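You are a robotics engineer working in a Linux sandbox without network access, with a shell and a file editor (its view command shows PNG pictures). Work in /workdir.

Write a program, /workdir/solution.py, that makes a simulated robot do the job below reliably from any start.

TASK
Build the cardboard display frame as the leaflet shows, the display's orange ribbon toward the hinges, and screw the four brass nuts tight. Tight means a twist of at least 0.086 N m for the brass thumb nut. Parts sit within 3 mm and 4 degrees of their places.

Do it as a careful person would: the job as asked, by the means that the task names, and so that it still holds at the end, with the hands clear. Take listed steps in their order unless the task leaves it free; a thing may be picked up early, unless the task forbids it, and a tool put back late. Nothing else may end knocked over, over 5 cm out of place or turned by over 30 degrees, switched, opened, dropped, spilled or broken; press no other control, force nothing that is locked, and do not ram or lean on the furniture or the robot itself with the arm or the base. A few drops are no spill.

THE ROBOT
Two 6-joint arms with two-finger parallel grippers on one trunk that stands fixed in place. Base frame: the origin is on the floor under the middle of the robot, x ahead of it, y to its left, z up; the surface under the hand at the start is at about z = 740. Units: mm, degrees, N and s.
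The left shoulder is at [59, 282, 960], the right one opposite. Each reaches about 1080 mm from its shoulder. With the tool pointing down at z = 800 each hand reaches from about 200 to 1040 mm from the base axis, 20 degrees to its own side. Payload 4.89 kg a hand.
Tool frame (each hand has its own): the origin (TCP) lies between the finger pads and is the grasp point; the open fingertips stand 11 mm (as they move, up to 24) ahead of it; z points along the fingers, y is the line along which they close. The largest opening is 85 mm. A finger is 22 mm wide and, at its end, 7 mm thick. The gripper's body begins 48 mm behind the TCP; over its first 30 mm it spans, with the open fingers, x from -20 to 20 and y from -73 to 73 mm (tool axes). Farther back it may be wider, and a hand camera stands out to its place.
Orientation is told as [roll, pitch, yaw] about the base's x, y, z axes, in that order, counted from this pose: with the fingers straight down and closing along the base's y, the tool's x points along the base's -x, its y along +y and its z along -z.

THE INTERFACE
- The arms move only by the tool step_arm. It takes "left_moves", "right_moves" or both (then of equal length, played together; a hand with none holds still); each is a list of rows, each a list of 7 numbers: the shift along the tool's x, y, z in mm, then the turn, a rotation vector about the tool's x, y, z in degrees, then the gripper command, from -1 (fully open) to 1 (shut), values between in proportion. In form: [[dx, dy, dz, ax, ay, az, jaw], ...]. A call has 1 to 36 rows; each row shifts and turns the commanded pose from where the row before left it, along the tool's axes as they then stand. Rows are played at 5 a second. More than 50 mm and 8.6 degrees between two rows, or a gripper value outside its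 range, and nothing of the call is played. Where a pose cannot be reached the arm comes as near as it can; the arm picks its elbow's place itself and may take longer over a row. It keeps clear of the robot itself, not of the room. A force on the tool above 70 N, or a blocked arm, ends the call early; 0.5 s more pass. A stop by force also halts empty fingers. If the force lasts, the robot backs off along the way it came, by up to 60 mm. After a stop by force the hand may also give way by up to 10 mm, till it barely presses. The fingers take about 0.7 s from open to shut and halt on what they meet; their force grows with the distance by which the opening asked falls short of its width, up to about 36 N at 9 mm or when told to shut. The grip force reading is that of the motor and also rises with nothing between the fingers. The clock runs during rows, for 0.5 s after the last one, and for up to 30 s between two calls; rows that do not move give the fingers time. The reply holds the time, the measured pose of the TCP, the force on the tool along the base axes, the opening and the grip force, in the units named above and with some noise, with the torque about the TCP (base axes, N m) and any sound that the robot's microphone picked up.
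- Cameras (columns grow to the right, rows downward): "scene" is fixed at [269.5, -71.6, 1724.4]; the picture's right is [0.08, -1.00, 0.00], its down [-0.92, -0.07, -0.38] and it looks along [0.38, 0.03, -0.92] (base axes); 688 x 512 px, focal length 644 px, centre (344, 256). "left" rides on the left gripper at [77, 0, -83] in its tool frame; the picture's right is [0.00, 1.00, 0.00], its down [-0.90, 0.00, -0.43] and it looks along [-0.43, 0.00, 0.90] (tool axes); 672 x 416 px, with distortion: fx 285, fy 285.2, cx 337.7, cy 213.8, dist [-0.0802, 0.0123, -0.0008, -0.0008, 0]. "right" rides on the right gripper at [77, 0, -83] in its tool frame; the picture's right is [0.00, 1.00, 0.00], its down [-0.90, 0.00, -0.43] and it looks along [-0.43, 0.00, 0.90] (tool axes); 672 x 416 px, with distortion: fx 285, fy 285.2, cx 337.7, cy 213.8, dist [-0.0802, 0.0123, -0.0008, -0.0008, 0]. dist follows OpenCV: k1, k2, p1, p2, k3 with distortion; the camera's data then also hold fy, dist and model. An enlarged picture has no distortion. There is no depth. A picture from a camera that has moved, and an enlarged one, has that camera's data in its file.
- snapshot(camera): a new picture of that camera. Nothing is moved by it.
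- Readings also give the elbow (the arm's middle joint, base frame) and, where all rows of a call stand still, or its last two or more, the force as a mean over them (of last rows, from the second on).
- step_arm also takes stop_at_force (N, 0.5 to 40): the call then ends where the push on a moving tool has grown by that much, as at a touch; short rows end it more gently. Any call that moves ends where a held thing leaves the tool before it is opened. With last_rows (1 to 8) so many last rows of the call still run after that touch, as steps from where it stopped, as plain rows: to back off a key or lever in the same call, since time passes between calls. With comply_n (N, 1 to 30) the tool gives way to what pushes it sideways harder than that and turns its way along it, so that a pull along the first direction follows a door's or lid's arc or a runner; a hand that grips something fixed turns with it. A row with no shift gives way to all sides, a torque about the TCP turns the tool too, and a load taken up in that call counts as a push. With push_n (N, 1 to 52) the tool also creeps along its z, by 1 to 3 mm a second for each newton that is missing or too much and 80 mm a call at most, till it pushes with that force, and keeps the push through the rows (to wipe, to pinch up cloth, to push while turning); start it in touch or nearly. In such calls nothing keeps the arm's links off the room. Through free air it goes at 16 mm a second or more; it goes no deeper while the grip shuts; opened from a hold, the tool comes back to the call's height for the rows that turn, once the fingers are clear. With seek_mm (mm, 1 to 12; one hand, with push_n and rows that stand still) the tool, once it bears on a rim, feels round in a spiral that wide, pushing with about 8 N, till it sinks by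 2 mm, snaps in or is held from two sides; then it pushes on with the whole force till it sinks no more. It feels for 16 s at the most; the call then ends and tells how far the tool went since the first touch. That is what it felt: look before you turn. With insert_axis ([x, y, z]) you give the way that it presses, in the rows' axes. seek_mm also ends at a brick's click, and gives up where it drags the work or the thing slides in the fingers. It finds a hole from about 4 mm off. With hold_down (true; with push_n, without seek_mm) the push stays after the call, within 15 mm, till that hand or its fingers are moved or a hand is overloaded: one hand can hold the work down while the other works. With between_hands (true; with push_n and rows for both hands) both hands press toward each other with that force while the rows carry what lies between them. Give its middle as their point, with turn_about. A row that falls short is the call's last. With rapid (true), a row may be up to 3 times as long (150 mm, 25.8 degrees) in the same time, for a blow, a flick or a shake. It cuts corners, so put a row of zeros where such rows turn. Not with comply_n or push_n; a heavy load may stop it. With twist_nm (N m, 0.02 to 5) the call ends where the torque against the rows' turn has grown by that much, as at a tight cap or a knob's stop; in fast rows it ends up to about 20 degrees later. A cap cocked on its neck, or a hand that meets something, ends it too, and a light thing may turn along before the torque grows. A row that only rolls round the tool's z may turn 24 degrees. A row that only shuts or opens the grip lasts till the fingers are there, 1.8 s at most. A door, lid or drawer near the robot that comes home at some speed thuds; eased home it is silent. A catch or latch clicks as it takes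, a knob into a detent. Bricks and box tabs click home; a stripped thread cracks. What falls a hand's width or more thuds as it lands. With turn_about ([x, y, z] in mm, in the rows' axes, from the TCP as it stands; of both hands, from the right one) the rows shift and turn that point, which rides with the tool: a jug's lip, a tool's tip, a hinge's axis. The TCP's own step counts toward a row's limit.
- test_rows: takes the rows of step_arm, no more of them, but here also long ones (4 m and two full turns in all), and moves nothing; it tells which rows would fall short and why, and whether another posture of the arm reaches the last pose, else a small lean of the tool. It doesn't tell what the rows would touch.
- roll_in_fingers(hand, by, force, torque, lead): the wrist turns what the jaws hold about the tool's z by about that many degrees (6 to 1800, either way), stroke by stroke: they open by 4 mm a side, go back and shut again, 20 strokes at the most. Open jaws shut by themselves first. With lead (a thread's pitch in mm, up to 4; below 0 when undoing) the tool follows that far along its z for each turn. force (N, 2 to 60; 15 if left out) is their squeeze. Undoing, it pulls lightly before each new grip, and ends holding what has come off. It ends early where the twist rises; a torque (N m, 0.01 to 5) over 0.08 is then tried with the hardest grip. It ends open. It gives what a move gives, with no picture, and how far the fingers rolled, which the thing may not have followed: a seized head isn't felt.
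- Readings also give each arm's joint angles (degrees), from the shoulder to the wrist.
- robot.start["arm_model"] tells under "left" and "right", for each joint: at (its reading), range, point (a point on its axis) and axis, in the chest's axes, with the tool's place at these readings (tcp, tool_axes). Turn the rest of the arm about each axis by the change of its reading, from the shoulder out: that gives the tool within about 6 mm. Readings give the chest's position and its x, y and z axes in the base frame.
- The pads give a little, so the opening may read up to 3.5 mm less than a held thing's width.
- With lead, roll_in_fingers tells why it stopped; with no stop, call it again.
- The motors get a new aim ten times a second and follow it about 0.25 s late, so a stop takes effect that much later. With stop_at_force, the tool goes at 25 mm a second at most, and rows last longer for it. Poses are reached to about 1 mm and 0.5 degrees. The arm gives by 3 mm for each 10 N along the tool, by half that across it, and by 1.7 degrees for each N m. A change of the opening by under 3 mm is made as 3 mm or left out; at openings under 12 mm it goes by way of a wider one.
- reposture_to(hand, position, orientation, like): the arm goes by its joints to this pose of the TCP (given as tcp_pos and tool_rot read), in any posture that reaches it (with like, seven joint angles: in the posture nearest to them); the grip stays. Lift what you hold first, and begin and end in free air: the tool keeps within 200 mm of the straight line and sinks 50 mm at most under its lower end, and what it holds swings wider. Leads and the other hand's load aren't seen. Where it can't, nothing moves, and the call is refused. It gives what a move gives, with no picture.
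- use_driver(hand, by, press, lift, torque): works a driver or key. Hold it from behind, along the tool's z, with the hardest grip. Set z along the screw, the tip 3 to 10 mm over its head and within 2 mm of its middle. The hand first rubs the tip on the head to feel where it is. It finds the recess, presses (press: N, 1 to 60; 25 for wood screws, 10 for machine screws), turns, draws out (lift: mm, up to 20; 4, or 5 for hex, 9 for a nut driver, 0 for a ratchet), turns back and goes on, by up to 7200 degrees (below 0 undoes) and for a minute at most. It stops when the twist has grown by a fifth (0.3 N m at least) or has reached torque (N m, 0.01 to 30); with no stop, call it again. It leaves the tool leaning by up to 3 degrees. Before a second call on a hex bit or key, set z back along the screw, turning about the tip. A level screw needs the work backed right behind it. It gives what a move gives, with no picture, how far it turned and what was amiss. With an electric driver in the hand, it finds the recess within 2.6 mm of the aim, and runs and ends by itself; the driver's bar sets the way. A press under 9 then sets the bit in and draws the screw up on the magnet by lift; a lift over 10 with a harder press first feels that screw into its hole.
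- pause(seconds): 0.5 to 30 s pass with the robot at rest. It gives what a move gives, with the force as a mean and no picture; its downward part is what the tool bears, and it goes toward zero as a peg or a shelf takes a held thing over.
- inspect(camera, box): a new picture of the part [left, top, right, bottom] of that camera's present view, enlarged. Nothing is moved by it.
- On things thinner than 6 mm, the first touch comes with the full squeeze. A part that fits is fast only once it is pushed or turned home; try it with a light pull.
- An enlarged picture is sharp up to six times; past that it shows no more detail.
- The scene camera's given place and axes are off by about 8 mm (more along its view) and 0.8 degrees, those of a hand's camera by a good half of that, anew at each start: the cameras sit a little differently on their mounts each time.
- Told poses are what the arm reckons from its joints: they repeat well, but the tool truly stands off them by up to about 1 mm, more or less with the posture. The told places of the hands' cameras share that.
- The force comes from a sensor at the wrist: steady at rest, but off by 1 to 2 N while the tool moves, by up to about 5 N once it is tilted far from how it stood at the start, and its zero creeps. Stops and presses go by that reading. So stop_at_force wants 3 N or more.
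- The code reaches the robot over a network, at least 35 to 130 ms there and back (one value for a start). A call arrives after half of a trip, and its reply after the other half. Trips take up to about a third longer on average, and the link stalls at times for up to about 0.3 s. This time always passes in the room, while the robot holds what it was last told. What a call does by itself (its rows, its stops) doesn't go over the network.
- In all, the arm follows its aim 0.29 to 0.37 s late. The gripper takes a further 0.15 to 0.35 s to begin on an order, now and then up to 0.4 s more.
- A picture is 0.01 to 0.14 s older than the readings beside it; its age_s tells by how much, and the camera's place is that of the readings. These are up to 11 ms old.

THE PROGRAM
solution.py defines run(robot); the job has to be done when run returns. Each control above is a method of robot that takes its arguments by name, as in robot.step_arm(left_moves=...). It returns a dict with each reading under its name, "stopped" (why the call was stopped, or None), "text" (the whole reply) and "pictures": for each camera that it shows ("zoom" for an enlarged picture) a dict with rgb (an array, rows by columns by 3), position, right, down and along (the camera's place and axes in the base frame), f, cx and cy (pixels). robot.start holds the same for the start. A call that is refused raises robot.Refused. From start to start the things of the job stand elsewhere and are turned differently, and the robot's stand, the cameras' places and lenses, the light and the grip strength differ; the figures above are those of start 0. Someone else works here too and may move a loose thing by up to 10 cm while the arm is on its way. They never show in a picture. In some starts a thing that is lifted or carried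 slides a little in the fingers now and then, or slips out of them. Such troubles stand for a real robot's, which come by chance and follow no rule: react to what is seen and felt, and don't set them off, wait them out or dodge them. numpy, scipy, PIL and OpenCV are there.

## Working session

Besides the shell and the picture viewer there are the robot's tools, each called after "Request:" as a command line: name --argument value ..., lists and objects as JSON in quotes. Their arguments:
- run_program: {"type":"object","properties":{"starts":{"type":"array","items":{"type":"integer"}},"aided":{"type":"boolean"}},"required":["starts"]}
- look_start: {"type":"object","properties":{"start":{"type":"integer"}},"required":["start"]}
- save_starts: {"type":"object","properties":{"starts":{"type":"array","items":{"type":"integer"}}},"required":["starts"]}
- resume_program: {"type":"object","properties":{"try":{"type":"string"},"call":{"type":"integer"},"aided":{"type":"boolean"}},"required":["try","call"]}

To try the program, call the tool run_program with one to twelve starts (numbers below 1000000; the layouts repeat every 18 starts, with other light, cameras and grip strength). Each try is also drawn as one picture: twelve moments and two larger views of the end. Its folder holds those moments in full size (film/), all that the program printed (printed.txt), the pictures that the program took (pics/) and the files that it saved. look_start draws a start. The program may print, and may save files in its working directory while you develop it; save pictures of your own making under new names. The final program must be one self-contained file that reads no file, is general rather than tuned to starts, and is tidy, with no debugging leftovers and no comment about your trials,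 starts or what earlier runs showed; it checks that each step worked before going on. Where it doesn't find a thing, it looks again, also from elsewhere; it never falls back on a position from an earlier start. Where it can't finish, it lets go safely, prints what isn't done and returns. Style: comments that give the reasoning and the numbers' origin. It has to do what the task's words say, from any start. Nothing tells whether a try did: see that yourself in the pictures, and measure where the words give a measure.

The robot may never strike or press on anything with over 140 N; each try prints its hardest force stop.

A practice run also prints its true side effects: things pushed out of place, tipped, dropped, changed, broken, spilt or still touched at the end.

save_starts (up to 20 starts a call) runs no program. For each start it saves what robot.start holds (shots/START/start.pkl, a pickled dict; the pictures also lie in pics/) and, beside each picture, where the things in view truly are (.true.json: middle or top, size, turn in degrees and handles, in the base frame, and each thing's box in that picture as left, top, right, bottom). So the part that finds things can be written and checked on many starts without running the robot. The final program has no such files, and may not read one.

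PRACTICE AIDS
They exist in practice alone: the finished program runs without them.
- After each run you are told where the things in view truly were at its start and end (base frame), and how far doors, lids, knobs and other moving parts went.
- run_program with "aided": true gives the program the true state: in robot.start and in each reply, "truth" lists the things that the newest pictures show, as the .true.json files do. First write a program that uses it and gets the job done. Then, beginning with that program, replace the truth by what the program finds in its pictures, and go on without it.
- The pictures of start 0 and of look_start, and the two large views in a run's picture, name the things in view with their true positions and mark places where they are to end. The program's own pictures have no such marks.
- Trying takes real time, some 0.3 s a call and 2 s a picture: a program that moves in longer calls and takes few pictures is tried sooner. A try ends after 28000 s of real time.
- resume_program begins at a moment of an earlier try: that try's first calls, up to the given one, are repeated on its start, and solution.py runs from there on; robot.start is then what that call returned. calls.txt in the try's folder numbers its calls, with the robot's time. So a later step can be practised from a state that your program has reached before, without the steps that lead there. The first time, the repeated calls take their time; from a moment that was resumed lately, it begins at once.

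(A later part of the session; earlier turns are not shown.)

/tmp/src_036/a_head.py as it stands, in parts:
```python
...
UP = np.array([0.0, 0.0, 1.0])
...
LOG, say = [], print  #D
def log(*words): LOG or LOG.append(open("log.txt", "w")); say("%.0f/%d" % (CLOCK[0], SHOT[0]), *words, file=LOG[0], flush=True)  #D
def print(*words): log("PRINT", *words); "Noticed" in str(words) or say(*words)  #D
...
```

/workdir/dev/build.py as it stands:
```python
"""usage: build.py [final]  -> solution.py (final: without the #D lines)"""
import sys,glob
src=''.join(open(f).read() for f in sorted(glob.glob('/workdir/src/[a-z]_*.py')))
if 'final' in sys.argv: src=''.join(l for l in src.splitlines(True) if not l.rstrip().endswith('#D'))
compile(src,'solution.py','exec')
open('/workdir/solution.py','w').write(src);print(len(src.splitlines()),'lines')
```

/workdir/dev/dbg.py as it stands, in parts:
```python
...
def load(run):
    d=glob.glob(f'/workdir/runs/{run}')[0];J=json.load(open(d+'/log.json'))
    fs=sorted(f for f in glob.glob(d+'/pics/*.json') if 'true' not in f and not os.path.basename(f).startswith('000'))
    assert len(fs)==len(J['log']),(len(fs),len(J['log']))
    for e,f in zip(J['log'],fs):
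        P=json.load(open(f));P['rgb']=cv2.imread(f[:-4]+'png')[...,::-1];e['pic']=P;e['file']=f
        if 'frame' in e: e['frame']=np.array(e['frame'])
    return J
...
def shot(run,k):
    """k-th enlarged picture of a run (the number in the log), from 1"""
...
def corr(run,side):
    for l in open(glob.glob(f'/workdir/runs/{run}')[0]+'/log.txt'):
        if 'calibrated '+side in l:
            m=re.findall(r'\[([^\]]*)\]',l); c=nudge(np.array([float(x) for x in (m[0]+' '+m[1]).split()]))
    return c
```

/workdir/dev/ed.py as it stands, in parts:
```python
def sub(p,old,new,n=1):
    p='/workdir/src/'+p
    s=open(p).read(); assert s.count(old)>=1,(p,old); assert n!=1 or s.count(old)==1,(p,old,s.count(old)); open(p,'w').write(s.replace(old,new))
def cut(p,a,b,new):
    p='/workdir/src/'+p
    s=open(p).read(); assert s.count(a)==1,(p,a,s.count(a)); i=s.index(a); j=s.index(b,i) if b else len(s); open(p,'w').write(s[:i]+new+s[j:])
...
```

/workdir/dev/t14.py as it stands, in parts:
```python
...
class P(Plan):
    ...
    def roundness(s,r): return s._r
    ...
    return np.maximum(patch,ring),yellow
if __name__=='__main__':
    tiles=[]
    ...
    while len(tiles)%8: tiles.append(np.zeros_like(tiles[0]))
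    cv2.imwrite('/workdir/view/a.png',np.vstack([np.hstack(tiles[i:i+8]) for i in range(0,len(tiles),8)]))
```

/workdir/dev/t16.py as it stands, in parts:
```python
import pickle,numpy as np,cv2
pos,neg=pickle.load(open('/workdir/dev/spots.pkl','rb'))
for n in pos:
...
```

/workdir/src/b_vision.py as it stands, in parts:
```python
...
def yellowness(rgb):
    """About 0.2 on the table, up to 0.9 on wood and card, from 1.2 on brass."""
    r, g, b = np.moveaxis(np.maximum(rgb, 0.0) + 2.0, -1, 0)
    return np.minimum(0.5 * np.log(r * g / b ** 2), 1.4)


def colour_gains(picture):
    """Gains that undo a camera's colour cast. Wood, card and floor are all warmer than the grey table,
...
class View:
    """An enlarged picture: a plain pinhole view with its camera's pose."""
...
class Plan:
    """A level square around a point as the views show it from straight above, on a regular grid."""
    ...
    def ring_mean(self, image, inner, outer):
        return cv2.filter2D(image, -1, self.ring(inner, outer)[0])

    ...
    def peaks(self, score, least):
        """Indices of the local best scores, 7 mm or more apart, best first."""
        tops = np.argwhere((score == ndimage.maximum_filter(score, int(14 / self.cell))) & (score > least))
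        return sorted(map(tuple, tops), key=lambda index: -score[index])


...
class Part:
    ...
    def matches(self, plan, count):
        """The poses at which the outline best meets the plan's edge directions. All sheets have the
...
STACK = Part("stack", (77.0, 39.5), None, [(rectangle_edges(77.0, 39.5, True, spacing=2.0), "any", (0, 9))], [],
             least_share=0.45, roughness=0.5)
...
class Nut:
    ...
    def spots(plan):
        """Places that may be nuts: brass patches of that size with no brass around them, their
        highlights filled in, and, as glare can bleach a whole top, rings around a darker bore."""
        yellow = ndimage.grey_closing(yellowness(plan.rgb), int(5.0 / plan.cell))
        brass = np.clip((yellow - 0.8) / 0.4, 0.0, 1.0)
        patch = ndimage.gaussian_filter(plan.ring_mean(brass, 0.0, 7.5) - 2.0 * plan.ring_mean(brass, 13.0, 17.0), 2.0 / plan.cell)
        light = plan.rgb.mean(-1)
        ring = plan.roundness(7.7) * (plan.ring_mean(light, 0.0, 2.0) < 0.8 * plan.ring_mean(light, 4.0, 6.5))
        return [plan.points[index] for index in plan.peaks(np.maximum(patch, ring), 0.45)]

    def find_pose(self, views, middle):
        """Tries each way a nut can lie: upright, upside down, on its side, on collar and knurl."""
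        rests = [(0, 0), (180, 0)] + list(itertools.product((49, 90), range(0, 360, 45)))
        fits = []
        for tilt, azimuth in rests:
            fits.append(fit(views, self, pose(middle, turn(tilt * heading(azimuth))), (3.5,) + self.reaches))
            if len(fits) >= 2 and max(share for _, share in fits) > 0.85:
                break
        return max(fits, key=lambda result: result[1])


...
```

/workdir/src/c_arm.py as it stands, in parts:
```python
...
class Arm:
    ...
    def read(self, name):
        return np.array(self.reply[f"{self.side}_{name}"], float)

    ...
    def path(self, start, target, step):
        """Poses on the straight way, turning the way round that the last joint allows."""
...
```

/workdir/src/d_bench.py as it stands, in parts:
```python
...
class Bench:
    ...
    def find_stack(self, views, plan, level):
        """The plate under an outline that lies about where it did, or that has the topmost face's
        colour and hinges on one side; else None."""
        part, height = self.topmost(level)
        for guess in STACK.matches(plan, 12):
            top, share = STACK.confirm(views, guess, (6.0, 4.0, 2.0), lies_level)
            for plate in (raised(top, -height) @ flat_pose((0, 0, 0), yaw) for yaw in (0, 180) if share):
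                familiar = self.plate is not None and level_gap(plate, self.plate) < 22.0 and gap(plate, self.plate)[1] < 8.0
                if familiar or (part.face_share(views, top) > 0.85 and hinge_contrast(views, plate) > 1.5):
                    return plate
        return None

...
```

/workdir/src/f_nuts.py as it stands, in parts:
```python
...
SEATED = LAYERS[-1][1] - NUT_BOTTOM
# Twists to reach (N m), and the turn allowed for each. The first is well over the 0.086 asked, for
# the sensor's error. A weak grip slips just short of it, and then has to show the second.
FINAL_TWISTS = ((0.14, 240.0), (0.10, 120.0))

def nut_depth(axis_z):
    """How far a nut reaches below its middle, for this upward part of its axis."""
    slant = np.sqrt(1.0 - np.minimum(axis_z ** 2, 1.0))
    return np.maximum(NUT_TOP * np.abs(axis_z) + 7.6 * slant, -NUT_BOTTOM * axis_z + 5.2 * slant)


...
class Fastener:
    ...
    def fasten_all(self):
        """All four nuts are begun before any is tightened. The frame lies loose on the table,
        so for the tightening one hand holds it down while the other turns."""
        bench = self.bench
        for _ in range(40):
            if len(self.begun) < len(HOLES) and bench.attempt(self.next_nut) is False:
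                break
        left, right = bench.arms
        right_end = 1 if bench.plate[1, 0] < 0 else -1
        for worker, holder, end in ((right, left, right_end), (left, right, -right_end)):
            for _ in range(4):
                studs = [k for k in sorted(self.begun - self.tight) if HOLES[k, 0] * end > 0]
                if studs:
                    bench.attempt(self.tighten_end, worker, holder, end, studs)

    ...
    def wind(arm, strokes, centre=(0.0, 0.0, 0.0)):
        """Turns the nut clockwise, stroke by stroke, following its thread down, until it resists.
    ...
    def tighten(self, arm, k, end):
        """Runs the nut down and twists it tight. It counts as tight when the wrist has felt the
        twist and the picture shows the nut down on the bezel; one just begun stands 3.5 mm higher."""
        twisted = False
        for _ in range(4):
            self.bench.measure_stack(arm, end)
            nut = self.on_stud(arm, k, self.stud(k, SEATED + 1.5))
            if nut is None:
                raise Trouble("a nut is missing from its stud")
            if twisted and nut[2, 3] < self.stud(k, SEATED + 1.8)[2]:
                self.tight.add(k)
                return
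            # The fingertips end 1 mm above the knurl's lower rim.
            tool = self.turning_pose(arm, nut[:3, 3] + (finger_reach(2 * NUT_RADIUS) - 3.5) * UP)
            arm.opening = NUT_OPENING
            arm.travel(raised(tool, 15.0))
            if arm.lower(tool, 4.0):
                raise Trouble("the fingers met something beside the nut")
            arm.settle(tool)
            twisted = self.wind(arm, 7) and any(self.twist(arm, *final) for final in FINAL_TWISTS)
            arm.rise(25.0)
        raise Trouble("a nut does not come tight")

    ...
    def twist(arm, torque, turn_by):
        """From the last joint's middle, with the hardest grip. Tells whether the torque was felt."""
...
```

```bash
cd /workdir; cat > dev/t15.py <<'EOF'
exec(open('/workdir/dev/t14.py').read().split("if __name__")[0])
pos=[];neg=[]
for f in sorted(glob.glob('/workdir/dev/plans/*.npz')):
    name=os.path.basename(f)[:-4]; run,k=name.rsplit('_',1)
    plan=P(f)
    known=[c for c in cases if c[0]==run and c[1]==int(k)]
    yellow = ndimage.grey_closing(yellowness(plan.rgb), 5)
    light = plan.rgb.mean(-1)
    top=plan.ring_mean(light, 4.0, 6.5)
    ring = plan.roundness(7.7) * (plan.ring_mean(light, 0.0, 2.0) < 0.8 * top)
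    brass = np.clip((yellow - 0.8) / 0.25, 0.0, 1.0)
    patch = cv2.GaussianBlur(plan.ring_mean(brass, 0.0, 6.5) - 2 * plan.ring_mean(brass, 13.0, 17.0),(0,0),1.5)
    sc=np.maximum(patch,ring)
    for i in plan.peaks(sc,0.42):
        p=plan.points[i][:2]
        rec=(name,p.tolist(),float(patch[i]),float(ring[i]),float(top[i]),np.clip(plan.rgb[i[0]-20:i[0]+20,i[1]-20:i[1]+20,::-1],0,255).astype(np.uint8))
        (pos if any(np.linalg.norm(p-c[2][:2])<25 for c in known) else neg).append(rec)
pickle.dump((pos,neg),open('/workdir/dev/spots.pkl','wb'))
print('pos by ring only',sorted((round(x[4]),round(x[2],2),round(x[3],2)) for x in pos if x[2]<0.6))
print('neg by ring only',np.histogram([x[4] for x in neg if x[2]<0.42],[0,100,125,150,175,200,225,256])[0])
v=[x for x in neg if x[5].shape==(40,40,3) and (x[2]>0.42 or x[4]>175)]
v.sort(key=lambda x:max(x[2],x[3]))
print(len(v))
v=[v[int(i)] for i in np.linspace(0,len(v)-1,160)]
t=[]
for x in v:
    im=cv2.resize(x[5],None,fx=2,fy=2); cv2.putText(im,'%.2f'%max(x[2],x[3]),(2,12),0,0.4,(0,0,255),1); t.append(im)
cv2.imwrite('/workdir/view/a.png',np.vstack([np.hstack(t[i:i+16]) for i in range(0,160,16)]))
EOF
time python dev/t15.py
```

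```text
pos by ring only [(144, 0.58, 0.0), (170, 0.59, 0.85), (170, 0.6, 0.85), (171, 0.39, 0.89), (177, 0.56, 0.89), (183, 0.33, 0.91), (183, 0.36, 0.88), (185, 0.31, 0.87), (185, 0.34, 0.87), (186, 0.09, 0.84), (186, 0.09, 0.84), (187, 0.08, 0.84), (187, 0.09, 0.84), (187, 0.09, 0.84), (187, 0.09, 0.84), (187, 0.09, 0.84), (187, 0.09, 0.84), (187, 0.09, 0.84), (187, 0.09, 0.84), (187, 0.09, 0.84), (187, 0.09, 0.84), (187, 0.09, 0.84), (187, 0.09, 0.84), (187, 0.09, 0.84), (187, 0.09, 0.84), (187, 0.09, 0.84), (187, 0.09, 0.84), (187, 0.09, 0.84), (187, 0.09, 0.84), (187, 0.09, 0.84), (187, 0.09, 0.84), (187, 0.09, 0.84), (187, 0.09, 0.84), (187, 0.09, 0.84), (187, 0.09, 0.84), (187, 0.09, 0.84), (187, 0.09, 0.84), (187, 0.09, 0.84), (187, 0.09, 0.85), (187, 0.3, 0.89), (187, 0.53, 0.88), (188, 0.2, 0.87), (192, 0.1, 0.9), (193, 0.18, 0.86), (194, 0.07, 0.89), (196, 0.13, 0.91), (198, 0.19, 0.86), (199, 0.01, 0.87), (199, 0.15, 0.85), (200, 0.04, 0.86), (201, 0.03, 0.86), (203, 0.01, 0.87), (204, 0.02, 0.85), (205, 0.05, 0.88), (206, 0.0, 0.84), (206, 0.14, 0.88), (207, 0.05, 0.91), (208, 0.13, 0.84), (209, 0.05, 0.85), (210, 0.0, 0.86), (211, 0.03, 0.84), (211, 0.07, 0.83), (212, 0.02, 0.8), (213, 0.0, 0.81), (215, 0.0, 0.91), (216, 0.01, 0.85), (219, 0.01, 0.9), (220, 0.0, 0.82), (223, 0.0, 0.77), (223, 0.01, 0.79), (224, 0.09, 0.82), (226, 0.0, 0.89), (227, -0.0, 0.79), (227, 0.03, 0.79), (228, -0.0, 0.79), (228, -0.0, 0.81), (229, 0.0, 0.77), (229, -0.0, 0.78), (230, 0.0, 0.84), (230, 0.01, 0.84), (230, 0.02, 0.81), (230, 0.02, 0.88), (231, -0.0, 0.85), (232, 0.0, 0.75), (232, 0.0, 0.79), (232, 0.0, 0.86), (233, -0.0, 0.74), (233, -0.0, 0.78), (233, -0.0, 0.82), (233, 0.03, 0.79), (234, 0.0, 0.75), (234, 0.02, 0.75), (234, 0.03, 0.81), (235, 0.0, 0.78), (236, 0.0,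 0.72), (236, 0.0, 0.84), (237, 0.0, 0.75), (237, 0.0, 0.75), (238, -0.0, 0.64), (238, 0.0, 0.74), (239, -0.0, 0.78), (240, 0.0, 0.64), (240, -0.0, 0.68), (240, 0.0, 0.73), (240, 0.0, 0.83), (241, 0.0, 0.75), (241, 0.03, 0.89), (242, -0.0, 0.76), (242, 0.0, 0.77), (242, 0.0, 0.78), (242, 0.0, 0.82), (243, 0.0, 0.75), (243, -0.0, 0.84), (243, 0.01, 0.83), (244, 0.0, 0.76), (245, 0.02, 0.81), (245, 0.05, 0.78), (245, 0.07, 0.79), (246, 0.0, 0.81), (246, 0.0, 0.81), (247, -0.0, 0.75), (247, 0.0, 0.78), (247, -0.0, 0.81), (247, 0.01, 0.79), (247, 0.05, 0.84), (248, 0.0, 0.67), (249, 0.0, 0.8), (250, -0.0, 0.71), (250, -0.0, 0.74), (250, 0.0, 0.74), (250, 0.0, 0.78), (250, 0.0, 0.8), (250, 0.0, 0.82), (251, -0.0, 0.63), (251, 0.0, 0.78), (251, -0.0, 0.78), (251, 0.0, 0.81), (251, 0.0, 0.81), (252, 0.0, 0.62), (252, -0.0, 0.63), (252, 0.0, 0.68), (252, 0.0, 0.79), (252, 0.0, 0.8), (252, 0.01, 0.84), (253, 0.0, 0.83), (254, 0.0, 0.75), (254, -0.0, 0.77), (254, 0.0, 0.8), (254, 0.0, 0.82)]
neg by ring only [97 45 63 18 26 42 75]
638
real	0m28.155s
user	0m26.600s
sys	0m1.390s
```

View /workdir/view/a.png

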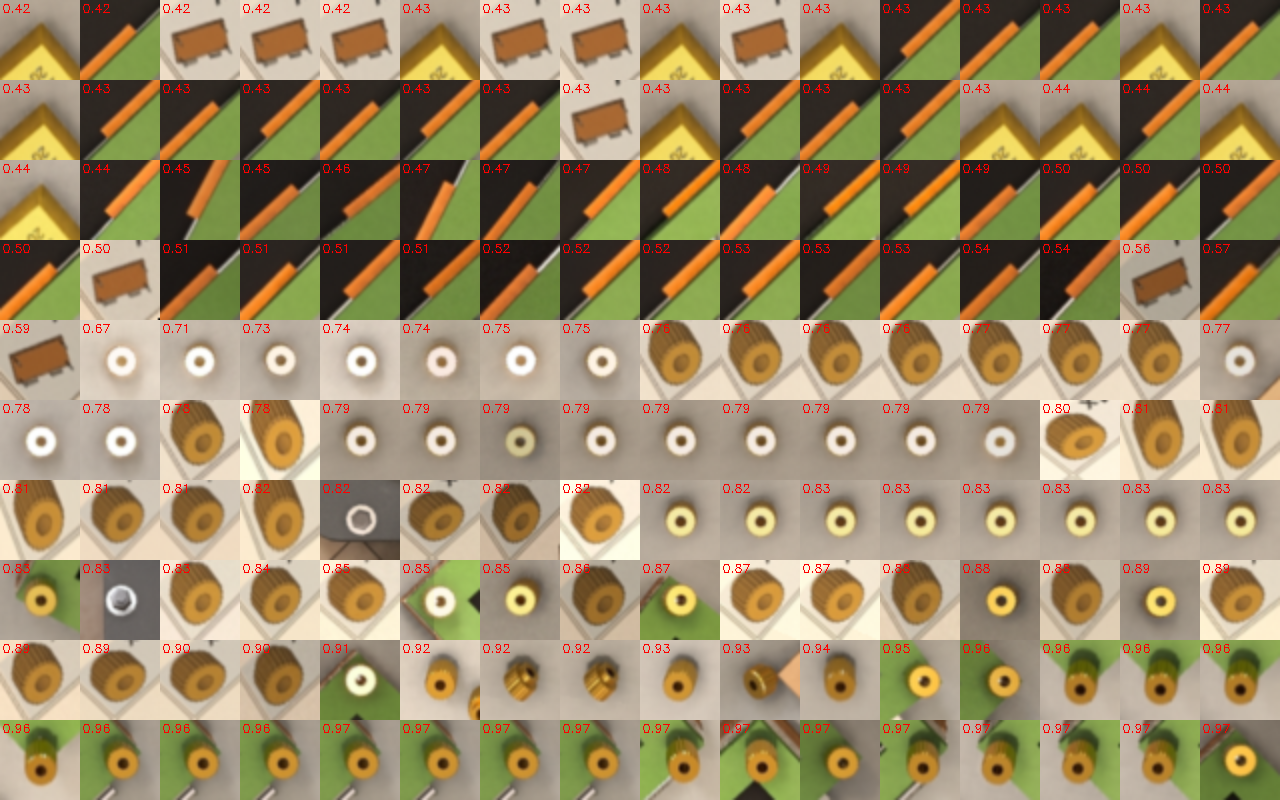

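```bash
cd /workdir; cat > dev/t15.py <<'EOF'
exec(open('/workdir/dev/t14.py').read().split("if __name__")[0])
from collections import defaultdict
pos,neg=pickle.load(open('/workdir/dev/spots.pkl','rb'))
class Q(Plan):
    def __init__(s,rgb): s.rgb=rgb[...,::-1].astype(np.float32); s.cell=1.0
def score(rgb,lo,w,r=7.5,pen=2.0,sg=2.0):
    plan=Q(np.pad(rgb,((10,10),(10,10),(0,0)),mode='edge'))
    yellow = ndimage.grey_closing(yellowness(plan.rgb), 5)
    brass = np.clip((yellow - lo) / w, 0.0, 1.0)
    patch = cv2.GaussianBlur(plan.ring_mean(brass, 0.0, r) - pen * plan.ring_mean(brass, 13.0, 17.0),(0,0),sg)
    return patch[27:34,27:34].max()
P_=[x for x in pos if x[5].shape==(40,40,3) and x[2]>0.42]
N_=[x for x in neg if x[5].shape==(40,40,3) and x[2]>0.42 and x[3]<0.5 and x[2]<0.92]
leaf=[x for x in N_ if x[2]>0.7 and x[1][0]>780]
low=[x for x in N_ if x[2]<0.62]
for v in ((0.8,0.4),(0.75,0.25),(0.7,0.3),(0.7,0.2),(0.75,0.2),(0.8,0.15)):
    p=sorted((score(x[5],*v),x[0][4:],round(x[3],2)) for x in P_)
    p=[(round(float(a),2),b) for a,b,c in p if c<0.6]
    print(v,p[:6],'leaf',np.percentile([score(x[5],*v) for x in leaf],[10,50,90,100]).round(2),'low',np.percentile([score(x[5],*v) for x in low],[10,50,90,100]).round(2))
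# wood yellowness in hand views around nuts on the strip
for d in sorted(glob.glob('/workdir/runs/0[34]*')):
    run=os.path.basename(d)
    if not os.path.exists(d+'/log.txt'): continue
    for l in open(d+'/log.txt'):
        mm=re.match(r'\d+/(\d+) nut (left|right) \[([^\]]*)\] yaw (\S+) tilt (\S+) share (\S+)',l)
        if mm:
            p=np.array([float(x) for x in mm[3].split()])
            if 753<p[2]<760:
                f=f'{d}/pics/000_{mm[2]}.json'; S=json.load(open(f)); S['rgb']=cv2.imread(f[:-4]+'png')[...,::-1]
                try: c=corr(run,mm[2])
                except Exception: continue
                for k in (int(mm[1])-3,int(mm[1])-1):
                    v=View(shot(run,k),colour_gains(S),c); pl=Plan([v],p+4*UP,20,1.0)
                    rgb=np.clip(pl.rgb[:40,:40,::-1],0,255).astype(np.uint8)
                    y=yellowness(pl.rgb); rr=np.linalg.norm(pl.points-(p+4*UP),axis=-1)
                    say(run,k,'ring y90 %.2f'%np.percentile(y[(rr>15)&(rr<20)],80),[round(float(score(rgb,*u)),2) for u in ((0.8,0.4),(0.75,0.25),(0.7,0.3),(0.7,0.2),(0.75,0.2),(0.8,0.15))])
EOF
time python dev/t15.py
```

```text
(0.8, 0.4) [(0.34, 'start311_383'), (0.54, 'start3_229'), (0.62, 'start308_199'), (0.66, 'start221_404'), (0.69, 'start107_157'), (0.76, 'start107_175')] leaf [0.46 0.5  0.56 0.64] low [0.24 0.33 0.4  0.47]
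(0.75, 0.25) [(0.56, 'start311_383'), (0.63, 'start3_229'), (0.68, 'start308_199'), (0.77, 'start221_404'), (0.8, 'start107_157'), (0.82, 'start311_175')] leaf [0.71 0.79 0.83 0.84] low [0.29 0.41 0.54 0.67]
(0.7, 0.3) [(0.58, 'start311_383'), (0.64, 'start3_229'), (0.69, 'start308_199'), (0.78, 'start221_404'), (0.81, 'start107_157'), (0.82, 'start216_171')] leaf [0.66 0.76 0.82 0.84] low [0.25 0.42 0.57 0.67]
(0.7, 0.2) [(0.66, 'start311_383'), (0.67, 'start3_229'), (0.71, 'start308_199'), (0.8, 'start221_404'), (0.82, 'start216_171'), (0.83, 'start303_163')] leaf [0.55 0.76 0.84 0.87] low [0.19 0.43 0.71 0.72]
(0.75, 0.2) [(0.61, 'start311_383'), (0.64, 'start3_229'), (0.69, 'start308_199'), (0.79, 'start221_404'), (0.81, 'start107_157'), (0.82, 'start216_171')] leaf [0.66 0.79 0.85 0.86] low [0.26 0.42 0.66 0.69]
(0.8, 0.15) [(0.59, 'start311_383'), (0.63, 'start3_229'), (0.68, 'start308_199'), (0.78, 'start221_404'), (0.8, 'start107_157'), (0.82, 'start311_175')] leaf [0.72 0.82 0.86 0.88] low [0.32 0.42 0.64 0.69]
030_start14 140 ring y90 0.55 [0.8, 0.88, 0.88, 0.9, 0.89, 0.88]
030_start14 142 ring y90 0.57 [0.83, 0.87, 0.88, 0.89, 0.88, 0.87]
036_start218 160 ring y90 0.51 [0.81, 0.86, 0.86, 0.88, 0.87, 0.86]
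036_start218 162 ring y90 0.53 [0.84, 0.87, 0.87, 0.88, 0.87, 0.87]
036_start227 221 ring y90 0.64 [0.82, 0.89, 0.89, 0.9, 0.89, 0.89]
036_start227 223 ring y90 0.65 [0.85, 0.89, 0.89, 0.9, 0.89, 0.89]
037_start230 158 ring y90 0.58 [0.82, 0.89, 0.89, 0.9, 0.9, 0.89]
037_start230 160 ring y90 0.59 [0.85, 0.89, 0.89, 0.9, 0.89, 0.88]
044_start302 143 ring y90 0.55 [0.51, 0.66, 0.69, 0.72, 0.68, 0.65]
044_start302 145 ring y90 0.57 [0.85, 0.89, 0.89, 0.9, 0.9, 0.89]
044_start308 148 ring y90 0.53 [0.82, 0.86, 0.86, 0.87, 0.86, 0.86]
044_start308 150 ring y90 0.55 [0.83, 0.86, 0.87, 0.88, 0.87, 0.86]
real	0m5.873s
user	0m5.904s
sys	0m0.111s
```

```bash
cd /workdir; cat > /tmp/e.py <<'EOF'
exec(open('/workdir/dev/ed.py').read())
cut(B,'''        """Places that may be nuts: brass patches''','''    def find_pose(''','''        """Places that may be nuts. First come bright rings around a darker bore, which show even where
        glare bleaches a whole top; then brass patches of that size, their highlights filled in, with
        no brass around them."""
        top, bore = (plan.ring_mean(plan.rgb.mean(-1), *radii) for radii in ((4.0, 6.5), (0.0, 2.0)))
        ring = plan.roundness(7.7) * (bore < 0.8 * top) * (top > 150.0)
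        yellow = ndimage.grey_closing(yellowness(plan.rgb), int(5.0 / plan.cell))
        brass = np.clip((yellow - 0.75) / 0.25, 0.0, 1.0)
        patch = ndimage.gaussian_filter(plan.ring_mean(brass, 0.0, 7.5) - 2.0 * plan.ring_mean(brass, 13.0, 17.0), 2.0 / plan.cell)
        return [plan.points[index] for index in plan.peaks(np.maximum(patch, ring + (ring > 0.55)), 0.45)]

''')
sub(B,'"""About 0.2 on the table, up to 0.9 on wood and card, from 1.2 on brass."""','"""About 0.2 on the table, 0.6 on wood, up to 0.9 on card, from 1.0 on brass."""')
sub(D,"for guess in STACK.matches(plan, 12):","for guess in part.matches(plan, 3) + STACK.matches(plan, 12):")
cut(F,"# Twists to reach (N m)","\n\ndef nut_depth",'''# The twist aimed at (N m) is well over the 0.086 asked, for the sensor's error. A weak grip slips
# just short of it, and then has to show the lesser one.
FULL_TWIST, LEAST_TWIST = 0.14, 0.10
''')
sub(F,'''            twisted = self.wind(arm, 7) and any(self.twist(arm, *final) for final in FINAL_TWISTS)
''','''            resisted = self.wind(arm, 7)
            twisted = resisted and self.twist(arm, FULL_TWIST, 240.0)
            if resisted and not twisted and self.twist(arm, LEAST_TWIST, 120.0):
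                twisted = True
                # In case the nut has only now come down on the bezel.
                self.twist(arm, FULL_TWIST, 60.0)
''')
sub(F,"for _ in range(40):","for _ in range(50):")
EOF
python /tmp/e.py; python dev/build.py; python dev/names.py | grep -v "unused local"; cat dev/ed.py; sed -n 1,20p src/f_nuts.py; cat dev/reg.sh
```

```text
1815 lines
unused globals {'run'}
max line 138
def sub(p,old,new,n=1):
    p='/workdir/src/'+p
    s=open(p).read(); assert s.count(old)>=1,(p,old); assert n!=1 or s.count(old)==1,(p,old,s.count(old)); open(p,'w').write(s.replace(old,new))
def cut(p,a,b,new):
    p='/workdir/src/'+p
    s=open(p).read(); assert s.count(a)==1,(p,a,s.count(a)); i=s.index(a); j=s.index(b,i) if b else len(s); open(p,'w').write(s[:i]+new+s[j:])
A,B,C,D,E,F='a_head.py b_vision.py c_arm.py d_bench.py e_layers.py f_nuts.py'.split()

# ---------------------------------------------------------------- the nuts

NUT_OPENING, NUT_SQUEEZE = 27.0, 11.0
# Leans at which camera and knuckles stay clear of the table.
LEANS = np.arange(-25.0, 51.0, 5.0)
# A stroke uses nearly the whole range of the last joint, in rows of 24 degrees.
STROKE_ROWS = 13
STROKE_ADVANCE = NUT_PITCH * STROKE_ROWS * 24.0 / 360.0
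SEATED = LAYERS[-1][1] - NUT_BOTTOM
# The twist aimed at (N m) is well over the 0.086 asked, for the sensor's error. A weak grip slips
# just short of it, and then has to show the lesser one.
FULL_TWIST, LEAST_TWIST = 0.14, 0.10


def nut_depth(axis_z):
    """How far a nut reaches below its middle, for this upward part of its axis."""
    slant = np.sqrt(1.0 - np.minimum(axis_z ** 2, 1.0))
    return np.maximum(NUT_TOP * np.abs(axis_z) + 7.6 * slant, -NUT_BOTTOM * axis_z + 5.2 * slant)

#!/bin/bash
# replay the given runs; one line each
for r in "$@"; do
  o=$(python dev/replay.py $r ${GAIN:-1.0} 2>&1 | tr '\n' ' ' | sed "s/{[^}]*}//g" | cut -c1-150)
  echo "$r: $o | min plate $(grep ' plate [lr]' /tmp/replay/log.txt | awk '{print $NF}' | sort -n | head -2 | tr '\n' ' ')| $(grep -c Noticed /tmp/replay/log.txt) noticed $(grep Noticed /tmp/replay/log.txt | head -2 | cut -c1-70 | tr '\n' ' ')"
done
```

```bash
cd /workdir; cat src/e_layers.py
```

```text
# ---------------------------------------------------------------- laying the sheets and the display

# A way to take a part somewhere: the arm, its tool's pose in the part's frame, the part's goal.
Carry = namedtuple("Carry", "arm grasp goal")


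def overlap(part, frame, other, other_frame):
    """Whether two parts' outlines, seen from above, come within 3 mm of each other."""
    boxes = [(tuple(f[:2, 3]), tuple(2 * p.half + 3.0), yaw_of(f)) for p, f in ((part, frame), (other, other_frame))]
    return cv2.rotatedRectangleIntersection(*boxes)[0] != cv2.INTERSECT_NONE


def corner_errors(part, frame, goal):
    """How far the part's corners lie from their places, in the goal's axes."""
    offset = inverse(goal) @ frame
    offset = offset @ flat_pose((0, 0, 0), wrap(yaw_of(offset), part.period) - yaw_of(offset))
    return carry(offset, part.corners) - part.corners


class Stacker:
    def __init__(self, bench):
        self.bench, self.room = bench, bench.room
        # Where parts were taken from; others can be set aside there.
        self.vacated = []
        # The arms and grip directions with which the present layer has been tried.
        self.tries = []

    def lay_all(self):
        for part, top in LAYERS:
            # None stands for a check that failed: the part may lie on the stack then, so no other is brought.
            in_place, self.tries = False, []
            for _ in range(10):
                if in_place is False:
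                    self.bench.attempt(self.bring, part, top)
                in_place = self.bench.attempt(self.check, part, top)
                if in_place:
                    break
            else:
                return
            self.bench.level += 1

    def plan(self, part, source, goals, arms):
        """Ways to carry the part, best first. The fingers close across its width, 8 mm down its
        sides, 7 on the display's 7.3 mm flange; over the stack they stay above the layer below.
        To gain reach or to miss something, the hand may lean, or take it 22 mm off its middle,
        toward the camera so that this end stays in view. What has failed counts as worse."""
        plate, depth = self.bench.plate, 7.0 if part is DISPLAY else 8.0
        if part is not DISPLAY and level_gap(source, plate) < 80.0:
            depth = np.clip(source[2, 3] - plate[2, 3] - self.bench.stack_top - 0.5, 3.0, depth)
        leans = (0, -8, 8, -16, 16, -24, 24) if depth > 5.0 else (0,)
        goals = [goal @ flat_pose((0, 0, 0), yaw) for goal in goals for yaw in np.arange(0.0, 360.0, part.period)]
        options = []
        for arm, flip, lean, shift in itertools.product(arms, (0, 180), leans, (0, 22)):
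            axes = tool_axes(flip, lean)
            tip = -shift * heading(flip) - (depth - 11.0 * abs(np.sin(np.radians(lean)))) * UP
            grasp = pose(tip - finger_reach(2 * part.half[1]) * axes[:, 2], axes)
            for goal in goals:
                ends = (source @ grasp, goal @ grasp)
                if all(self.room.allows(arm, raised(end, height)) for end in ends for height in (0.0, 50.0)):
                    cost = sum(arm.strain(end) + abs(arm.posture(end)[1]) / 50 for end in ends)
                    cost += 15.0 * sum(other is arm and ends[0][:3, 0] @ facing > 0.0 for other, facing in self.tries)
                    options.append((cost + abs(lean) + shift / 3 + gap(source, goal)[1] / 10, Carry(arm, grasp, goal)))
        return [way for _, way in sorted(options, key=lambda option: option[0])]

    def bring(self, part, top):
        bench = self.bench
        if bench.stale or not bench.loose[part]:
            bench.survey(part)
        others = [(other, frame) for other in (BEZEL, FRAME, SPACER) if other is not part for frame in bench.loose[other]]
        if not bench.loose[part]:
            print(f"The {part.name} is not to be seen; it may lie under another part.")
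            unmoved = [item for item in others if all(level_gap(item[1], place) > 35.0 for place in self.vacated)]
            return self.set_aside(*unmoved[0]) if unmoved else None
        sources = sorted(bench.loose[part], key=lambda source: sum(overlap(part, source, *item) for item in others))
        for other, frame in others:
            # Sheets rest higher than the display, so where they overlap it they lie on top.
            if part is DISPLAY and overlap(part, sources[0], other, frame):
                self.set_aside(other, frame)
        for source in sources:
            for way in self.plan(part, source, [raised(bench.plate, top)], bench.arms)[:1]:
                arm = bench.use(way.arm)
                blocked = STACK.shows_green(bench.measure_stack(arm), raised(bench.plate, bench.stack_top))
                goals = [raised(bench.plate, top)]
                frame, view = self.sight(arm, part, source, goals)
                if part is BEZEL or not (blocked or part.shows_green(view, frame)):
                    return self.place(arm, part, *self.pick(arm, part, frame, goals))
                print("The green bezel lies in the way.")
                bench.survey(BEZEL)
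                return self.set_aside(BEZEL, bench.loose[BEZEL][0]) if bench.loose[BEZEL] else None
        raise Trouble(f"the {part.name} lies out of reach")

    def set_aside(self, part, source):
        bench = self.bench
        lying = [(other, frame) for other, frames in bench.loose.items() for frame in frames]
        places = [place for place in self.vacated if not any(overlap(SPACER, place, *item) for item in lying)]
        ways = self.plan(part, source, places, bench.arms)
        if not ways:
            raise Trouble(f"there is no place within reach to set the {part.name} aside")
        arm = bench.use(ways[0].arm)
        held, goal = self.pick(arm, part, self.sight(arm, part, source, places)[0], places)
        arm.travel(raised(goal, 25.0) @ inverse(held), hang=8.0)
        arm.lower(raised(goal, -2.0) @ inverse(self.held_pose(arm, part, held)), 4.0)
        self.release(arm, part)
        bench.loose[part].append(goal)
        self.tries = []

    def sight(self, arm, part, guess, goals):
        """The pose of a loose part as the hand sees it from above, and that view."""
        arm.opening = FULL_OPEN
        ways = self.plan(part, guess, goals, [arm])
        yaw = yaw_of(guess @ ways[0].grasp) + 180.0 if ways else arm.bearing(guess[:3, 3])
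        # From another side the lamp's glare lies elsewhere.
        for swing in (0.0, 110.0):
            arm.travel(self.room.viewpoint(arm, guess[:3, 3], 130.0, yaw + swing))
            view = arm.look(carry(guess, part.corners), 45.0)
            for frame in part.sight(view, guess, 45.0):
                log("sighted", part.name, fmt(frame))  #D
                self.room.include(carry(frame, part.corners))
                return frame, view
        self.tries.append((arm, -heading(yaw)))
        raise Trouble(f"the {part.name} is no longer where it was seen")

    def pick(self, arm, part, frame, goals):
        """Takes up the part. Gives its pose in the tool's frame, and the goal that suits this grip."""
        bench, width = self.bench, 2 * part.half[1]
        arm.opening = min(FULL_OPEN, width + 14.0)
        tried, seen = [], frame
        for way in self.plan(part, frame, goals, [arm]):
            if any(abs(way.grasp[0, 3] - x) < 12.0 for x in tried):
                continue
            tried.append(way.grasp[0, 3])
            arm.travel(raised(seen @ way.grasp, 35.0))
            self.tries.append((arm, arm.aim[:3, 0]))
            seen = part.follow(arm.look(carry(seen, part.corners), 10.0), seen)
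            if seen is None:
                raise Trouble(f"the {part.name} is no longer where it was seen")
            log("   over", arm.side, fmt(seen), "grasp", fmt(way.grasp))  #D
            arm.settle(raised(seen @ way.grasp, 25.0))
            if arm.lower(seen @ way.grasp, 4.0):
                if carry(inverse(seen), fingertips(arm.tool, arm.opening))[:, 2].min() > -2.2:
                    arm.rise(30.0)
                    continue
                # The tips stand on something low enough; as they close they reach out further.
                arm.rise(finger_reach(width) - finger_reach(arm.opening))
            # 4 mm under the width gives 18 N: firm, and far from crushing the card.
            if abs(arm.grip(width - 4.0) - width) > 2.5:
                raise Trouble(f"the fingers closed to {arm.read('grip_width')} mm, not on the {part.name}")
            arm.way_back, held = arm.tool, inverse(arm.tool) @ seen
            arm.rise(35.0)
            bench.loose[part] = [other for other in bench.loose[part] if level_gap(other, frame) > 46.0]
            if part is not DISPLAY and tilt_of(seen) < 2.0 and level_gap(seen, bench.plate) > 120.0:
                self.vacated.append(seen)
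            return self.held_pose(arm, part, held), way.goal
        raise Trouble(f"the fingers find no free place on the {part.name}")

    @staticmethod
    def held_pose(arm, part, held, sharp=False):
        """Where the part lies in the hand now; it may have slid."""
        view = arm.look(carry(arm.tool @ held, part.corners), 10.0)
        frame = part.follow(view, arm.tool_at(view) @ held, (8.0,) + part.reaches)
        if frame is None:
            raise Trouble(f"the {part.name} is not in the hand as it was")
        rough = frame  #D
        frame = arm.sharpen(part, frame) if sharp else frame
        log("   held", fmt(inverse(arm.tool_at(view)) @ frame), "w", arm.read("grip_width"), arm.read("grip_force"), "sharp-rough", (inverse(rough) @ frame)[:3, 3].round(2), rotvec_of((inverse(rough) @ frame)[:3, :3]).round(2))  #D
        return inverse(arm.tool_at(view)) @ frame

    def check_studs(self, arm, part, held, goal):
        """With the load in hand, stops just short, where the camera sees two studs past its end.
        Gives the goal as they show it."""
        plate = self.bench.plate
        over = arm.cleared(goal @ inverse(held), hang=8.0)
        eye = carry(inverse(plate), (over @ arm.mount @ arm.correction)[:3, 3])
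        side = np.sign(plate[:3, 0] @ over[:3, 0])
        end = np.array([side * part.half[0], 0.0, (over @ held)[2, 3] - plate[2, 3]])
        hidden = side * (eye[0] + (end[0] - eye[0]) * (eye[2] - STUD_TOP) / (eye[2] - end[2]))
        arm.travel(pose(-side * plate[:3, 0] * max(0.0, hidden + 7.0 - HOLES[0, 0])) @ over, hang=8.0)
        shift = self.bench.stud_shift(arm, HOLES[HOLES[:, 0] * side > 0])
        arm.move(over)
        return pose(shift) @ goal

    def place(self, arm, part, held, goal):
        bench = self.bench
        goal = self.check_studs(arm, part, held, goal)
        tips_z = bench.plate[2, 3] + STUD_TOP
        for retries in range(4, -1, -1):
            held = self.held_pose(arm, part, held, sharp=True)
            seated = goal @ inverse(held)
            # The fingertips stand below a sheet, so it is let go a little high and slides the rest.
            spare = fingertips(seated, arm.read("grip_width"))[:, 2].min() - bench.plate[2, 3] - bench.stack_top
            target = raised(seated, -1.0 if part is DISPLAY else max(0.0, 0.7 - spare))
            hover = raised(seated, 9.0 if part is DISPLAY else tips_z + 2.5 + part.thickness - goal[2, 3])
            if arm.lower(hover, 5.0):
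                raise Trouble(f"the {part.name} met something above its place")
            arm.settle(hover)
            log("   hover", corner_errors(part, arm.tool @ held, goal)[:, :2].round(2).tolist())  #D
            touched = arm.lower(arm.aim @ inverse(hover) @ target, 6.0)
            short = arm.tool[2, 3] - target[2, 3]
            entered = tips_z - (arm.tool @ held)[2, 3] + part.thickness
            log("   lowered: touched", touched, "short %.1f entered %.1f" % (short, entered), corner_errors(part, arm.tool @ held, goal)[:, :2].round(2).tolist())  #D
            down = not touched or short < 3.0
            if part is DISPLAY:
                # No stud guides it, and each landing errs anew by the arm's 1 mm steps.
                done = down and np.abs(corner_errors(part, arm.tool @ held, goal)[:, :2]).max() < 0.85 - 0.1 * retries
            else:
                # A sheet that binds with the studs already in its holes frees itself when let go.
                done = down or entered > (5.0 if retries > 2 else 1.5)
            if done:
                return self.release(arm, part)
            arm.rise(hover[2, 3] + 2.0 - arm.aim[2, 3])
        raise Trouble(f"the {part.name} does not go down into its place")

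    @staticmethod
    def release(arm, part):
        arm.way_back = None
        arm.grip(min(FULL_OPEN, 2 * part.half[1] + 12.0))
        arm.rise(25.0)

    def check(self, part, top):
        """Tells whether the part lies in its place. A sheet that hangs on the studs is pressed
        home; a part that lies on the stack in any other way is taken up and laid again."""
        bench = self.bench
        arm, pressed = bench.use(bench.active), False
        for _ in range(5):
            for end in (0, 1, -1):
                view = bench.view_stack(arm, end)
                frame = next(part.sight(view, raised(bench.plate, top), 70.0), None)
                if frame is not None:
                    frame = arm.sharpen(part, frame)
                    break
            # The layer below may be of the same kind; it lies a whole sheet lower.
            if frame is None or ((part, round(top - 3.6, 1)) in LAYERS and frame[2, 3] < bench.plate[2, 3] + top - 1.8):
                log("check: absent", part.name)  #D
                return False
            down = corner_errors(part, frame, raised(bench.plate, top))[:, 2].max() < (2.5 if pressed else 1.8)
            if down and not bench.fit_plate(arm, view, bench.level + 1):
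                raise Trouble("the stack does not show where and as it should")
            goal = raised(bench.plate, top)
            offset = np.abs(corner_errors(part, frame, goal)[:, :2]).max()
            log("check", part.name, corner_errors(part, frame, goal).round(2).tolist(), down)  #D
            # The frames' windows leave the display 1.2 mm all round.
            if down and offset < (0.9 if part is DISPLAY else 1.5):
                return True
            pressed = not (pressed or down or part is DISPLAY or offset > 3.0)
            if pressed:
                self.press(arm, frame, goal)
            else:
                print(f"The {part.name} lies amiss on the stack.")
                self.place(arm, part, *self.pick(arm, part, frame, [goal]))
        raise Trouble(f"the {part.name} does not stay in its place")

    def press(self, arm, frame, goal):
        """Shut fingers press lightly on each end bar, between the studs; the higher end first."""
        arm.opening = 0.0
        for spot in sorted(carry(frame, [[-69.5, 0.0, 0.0], [69.5, 0.0, 0.0]]), key=lambda point: -point[2]):
            bearing = arm.bearing(spot)
            axes = tool_axes(bearing + wrap(yaw_of(goal) + 90.0 - bearing, 180.0))
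            tool = pose([*spot[:2], goal[2, 3] + finger_reach(0.0)], axes)
            arm.travel(arm.cleared(tool))
            arm.lower(raised(tool, -2.0), 7.0)
            arm.rise(20.0)
```

```bash
cd /workdir; time bash dev/reg.sh 044_start300 044_start307 044_start301 2>&1 | cut -c1-400; grep spots /tmp/replay/log.txt
```

```text
044_start300: The frame is built and its four nuts are tight. took 20 s  | min plate 0.50 0.50 | 0 noticed 
044_start307: Not done: screw 4 of the nuts tight. took 14 s  | min plate 0.72 0.74 | 51 noticed 365/130 PRINT Noticed: the right hand did not get to [663.  30. 872.]  365/130 PRINT Noticed: the left hand did not get to [ 380.  450. 1000. 
044_start301: Not done: screw 4 of the nuts tight. took 16 s  | min plate 0.63 0.65 | 53 noticed 489/151 PRINT Noticed: the right hand did not get to [635.   6. 871.]  493/151 PRINT Noticed: the left hand did not get to [ 380.  450. 1000. 
366/127 spots [[634.0, -257.0], [441.0, -62.0], [508.0, -132.0], [880.0, 15.0], [952.0, 203.0]]
real	0m50.671s
user	0m49.664s
sys	0m1.680s
```

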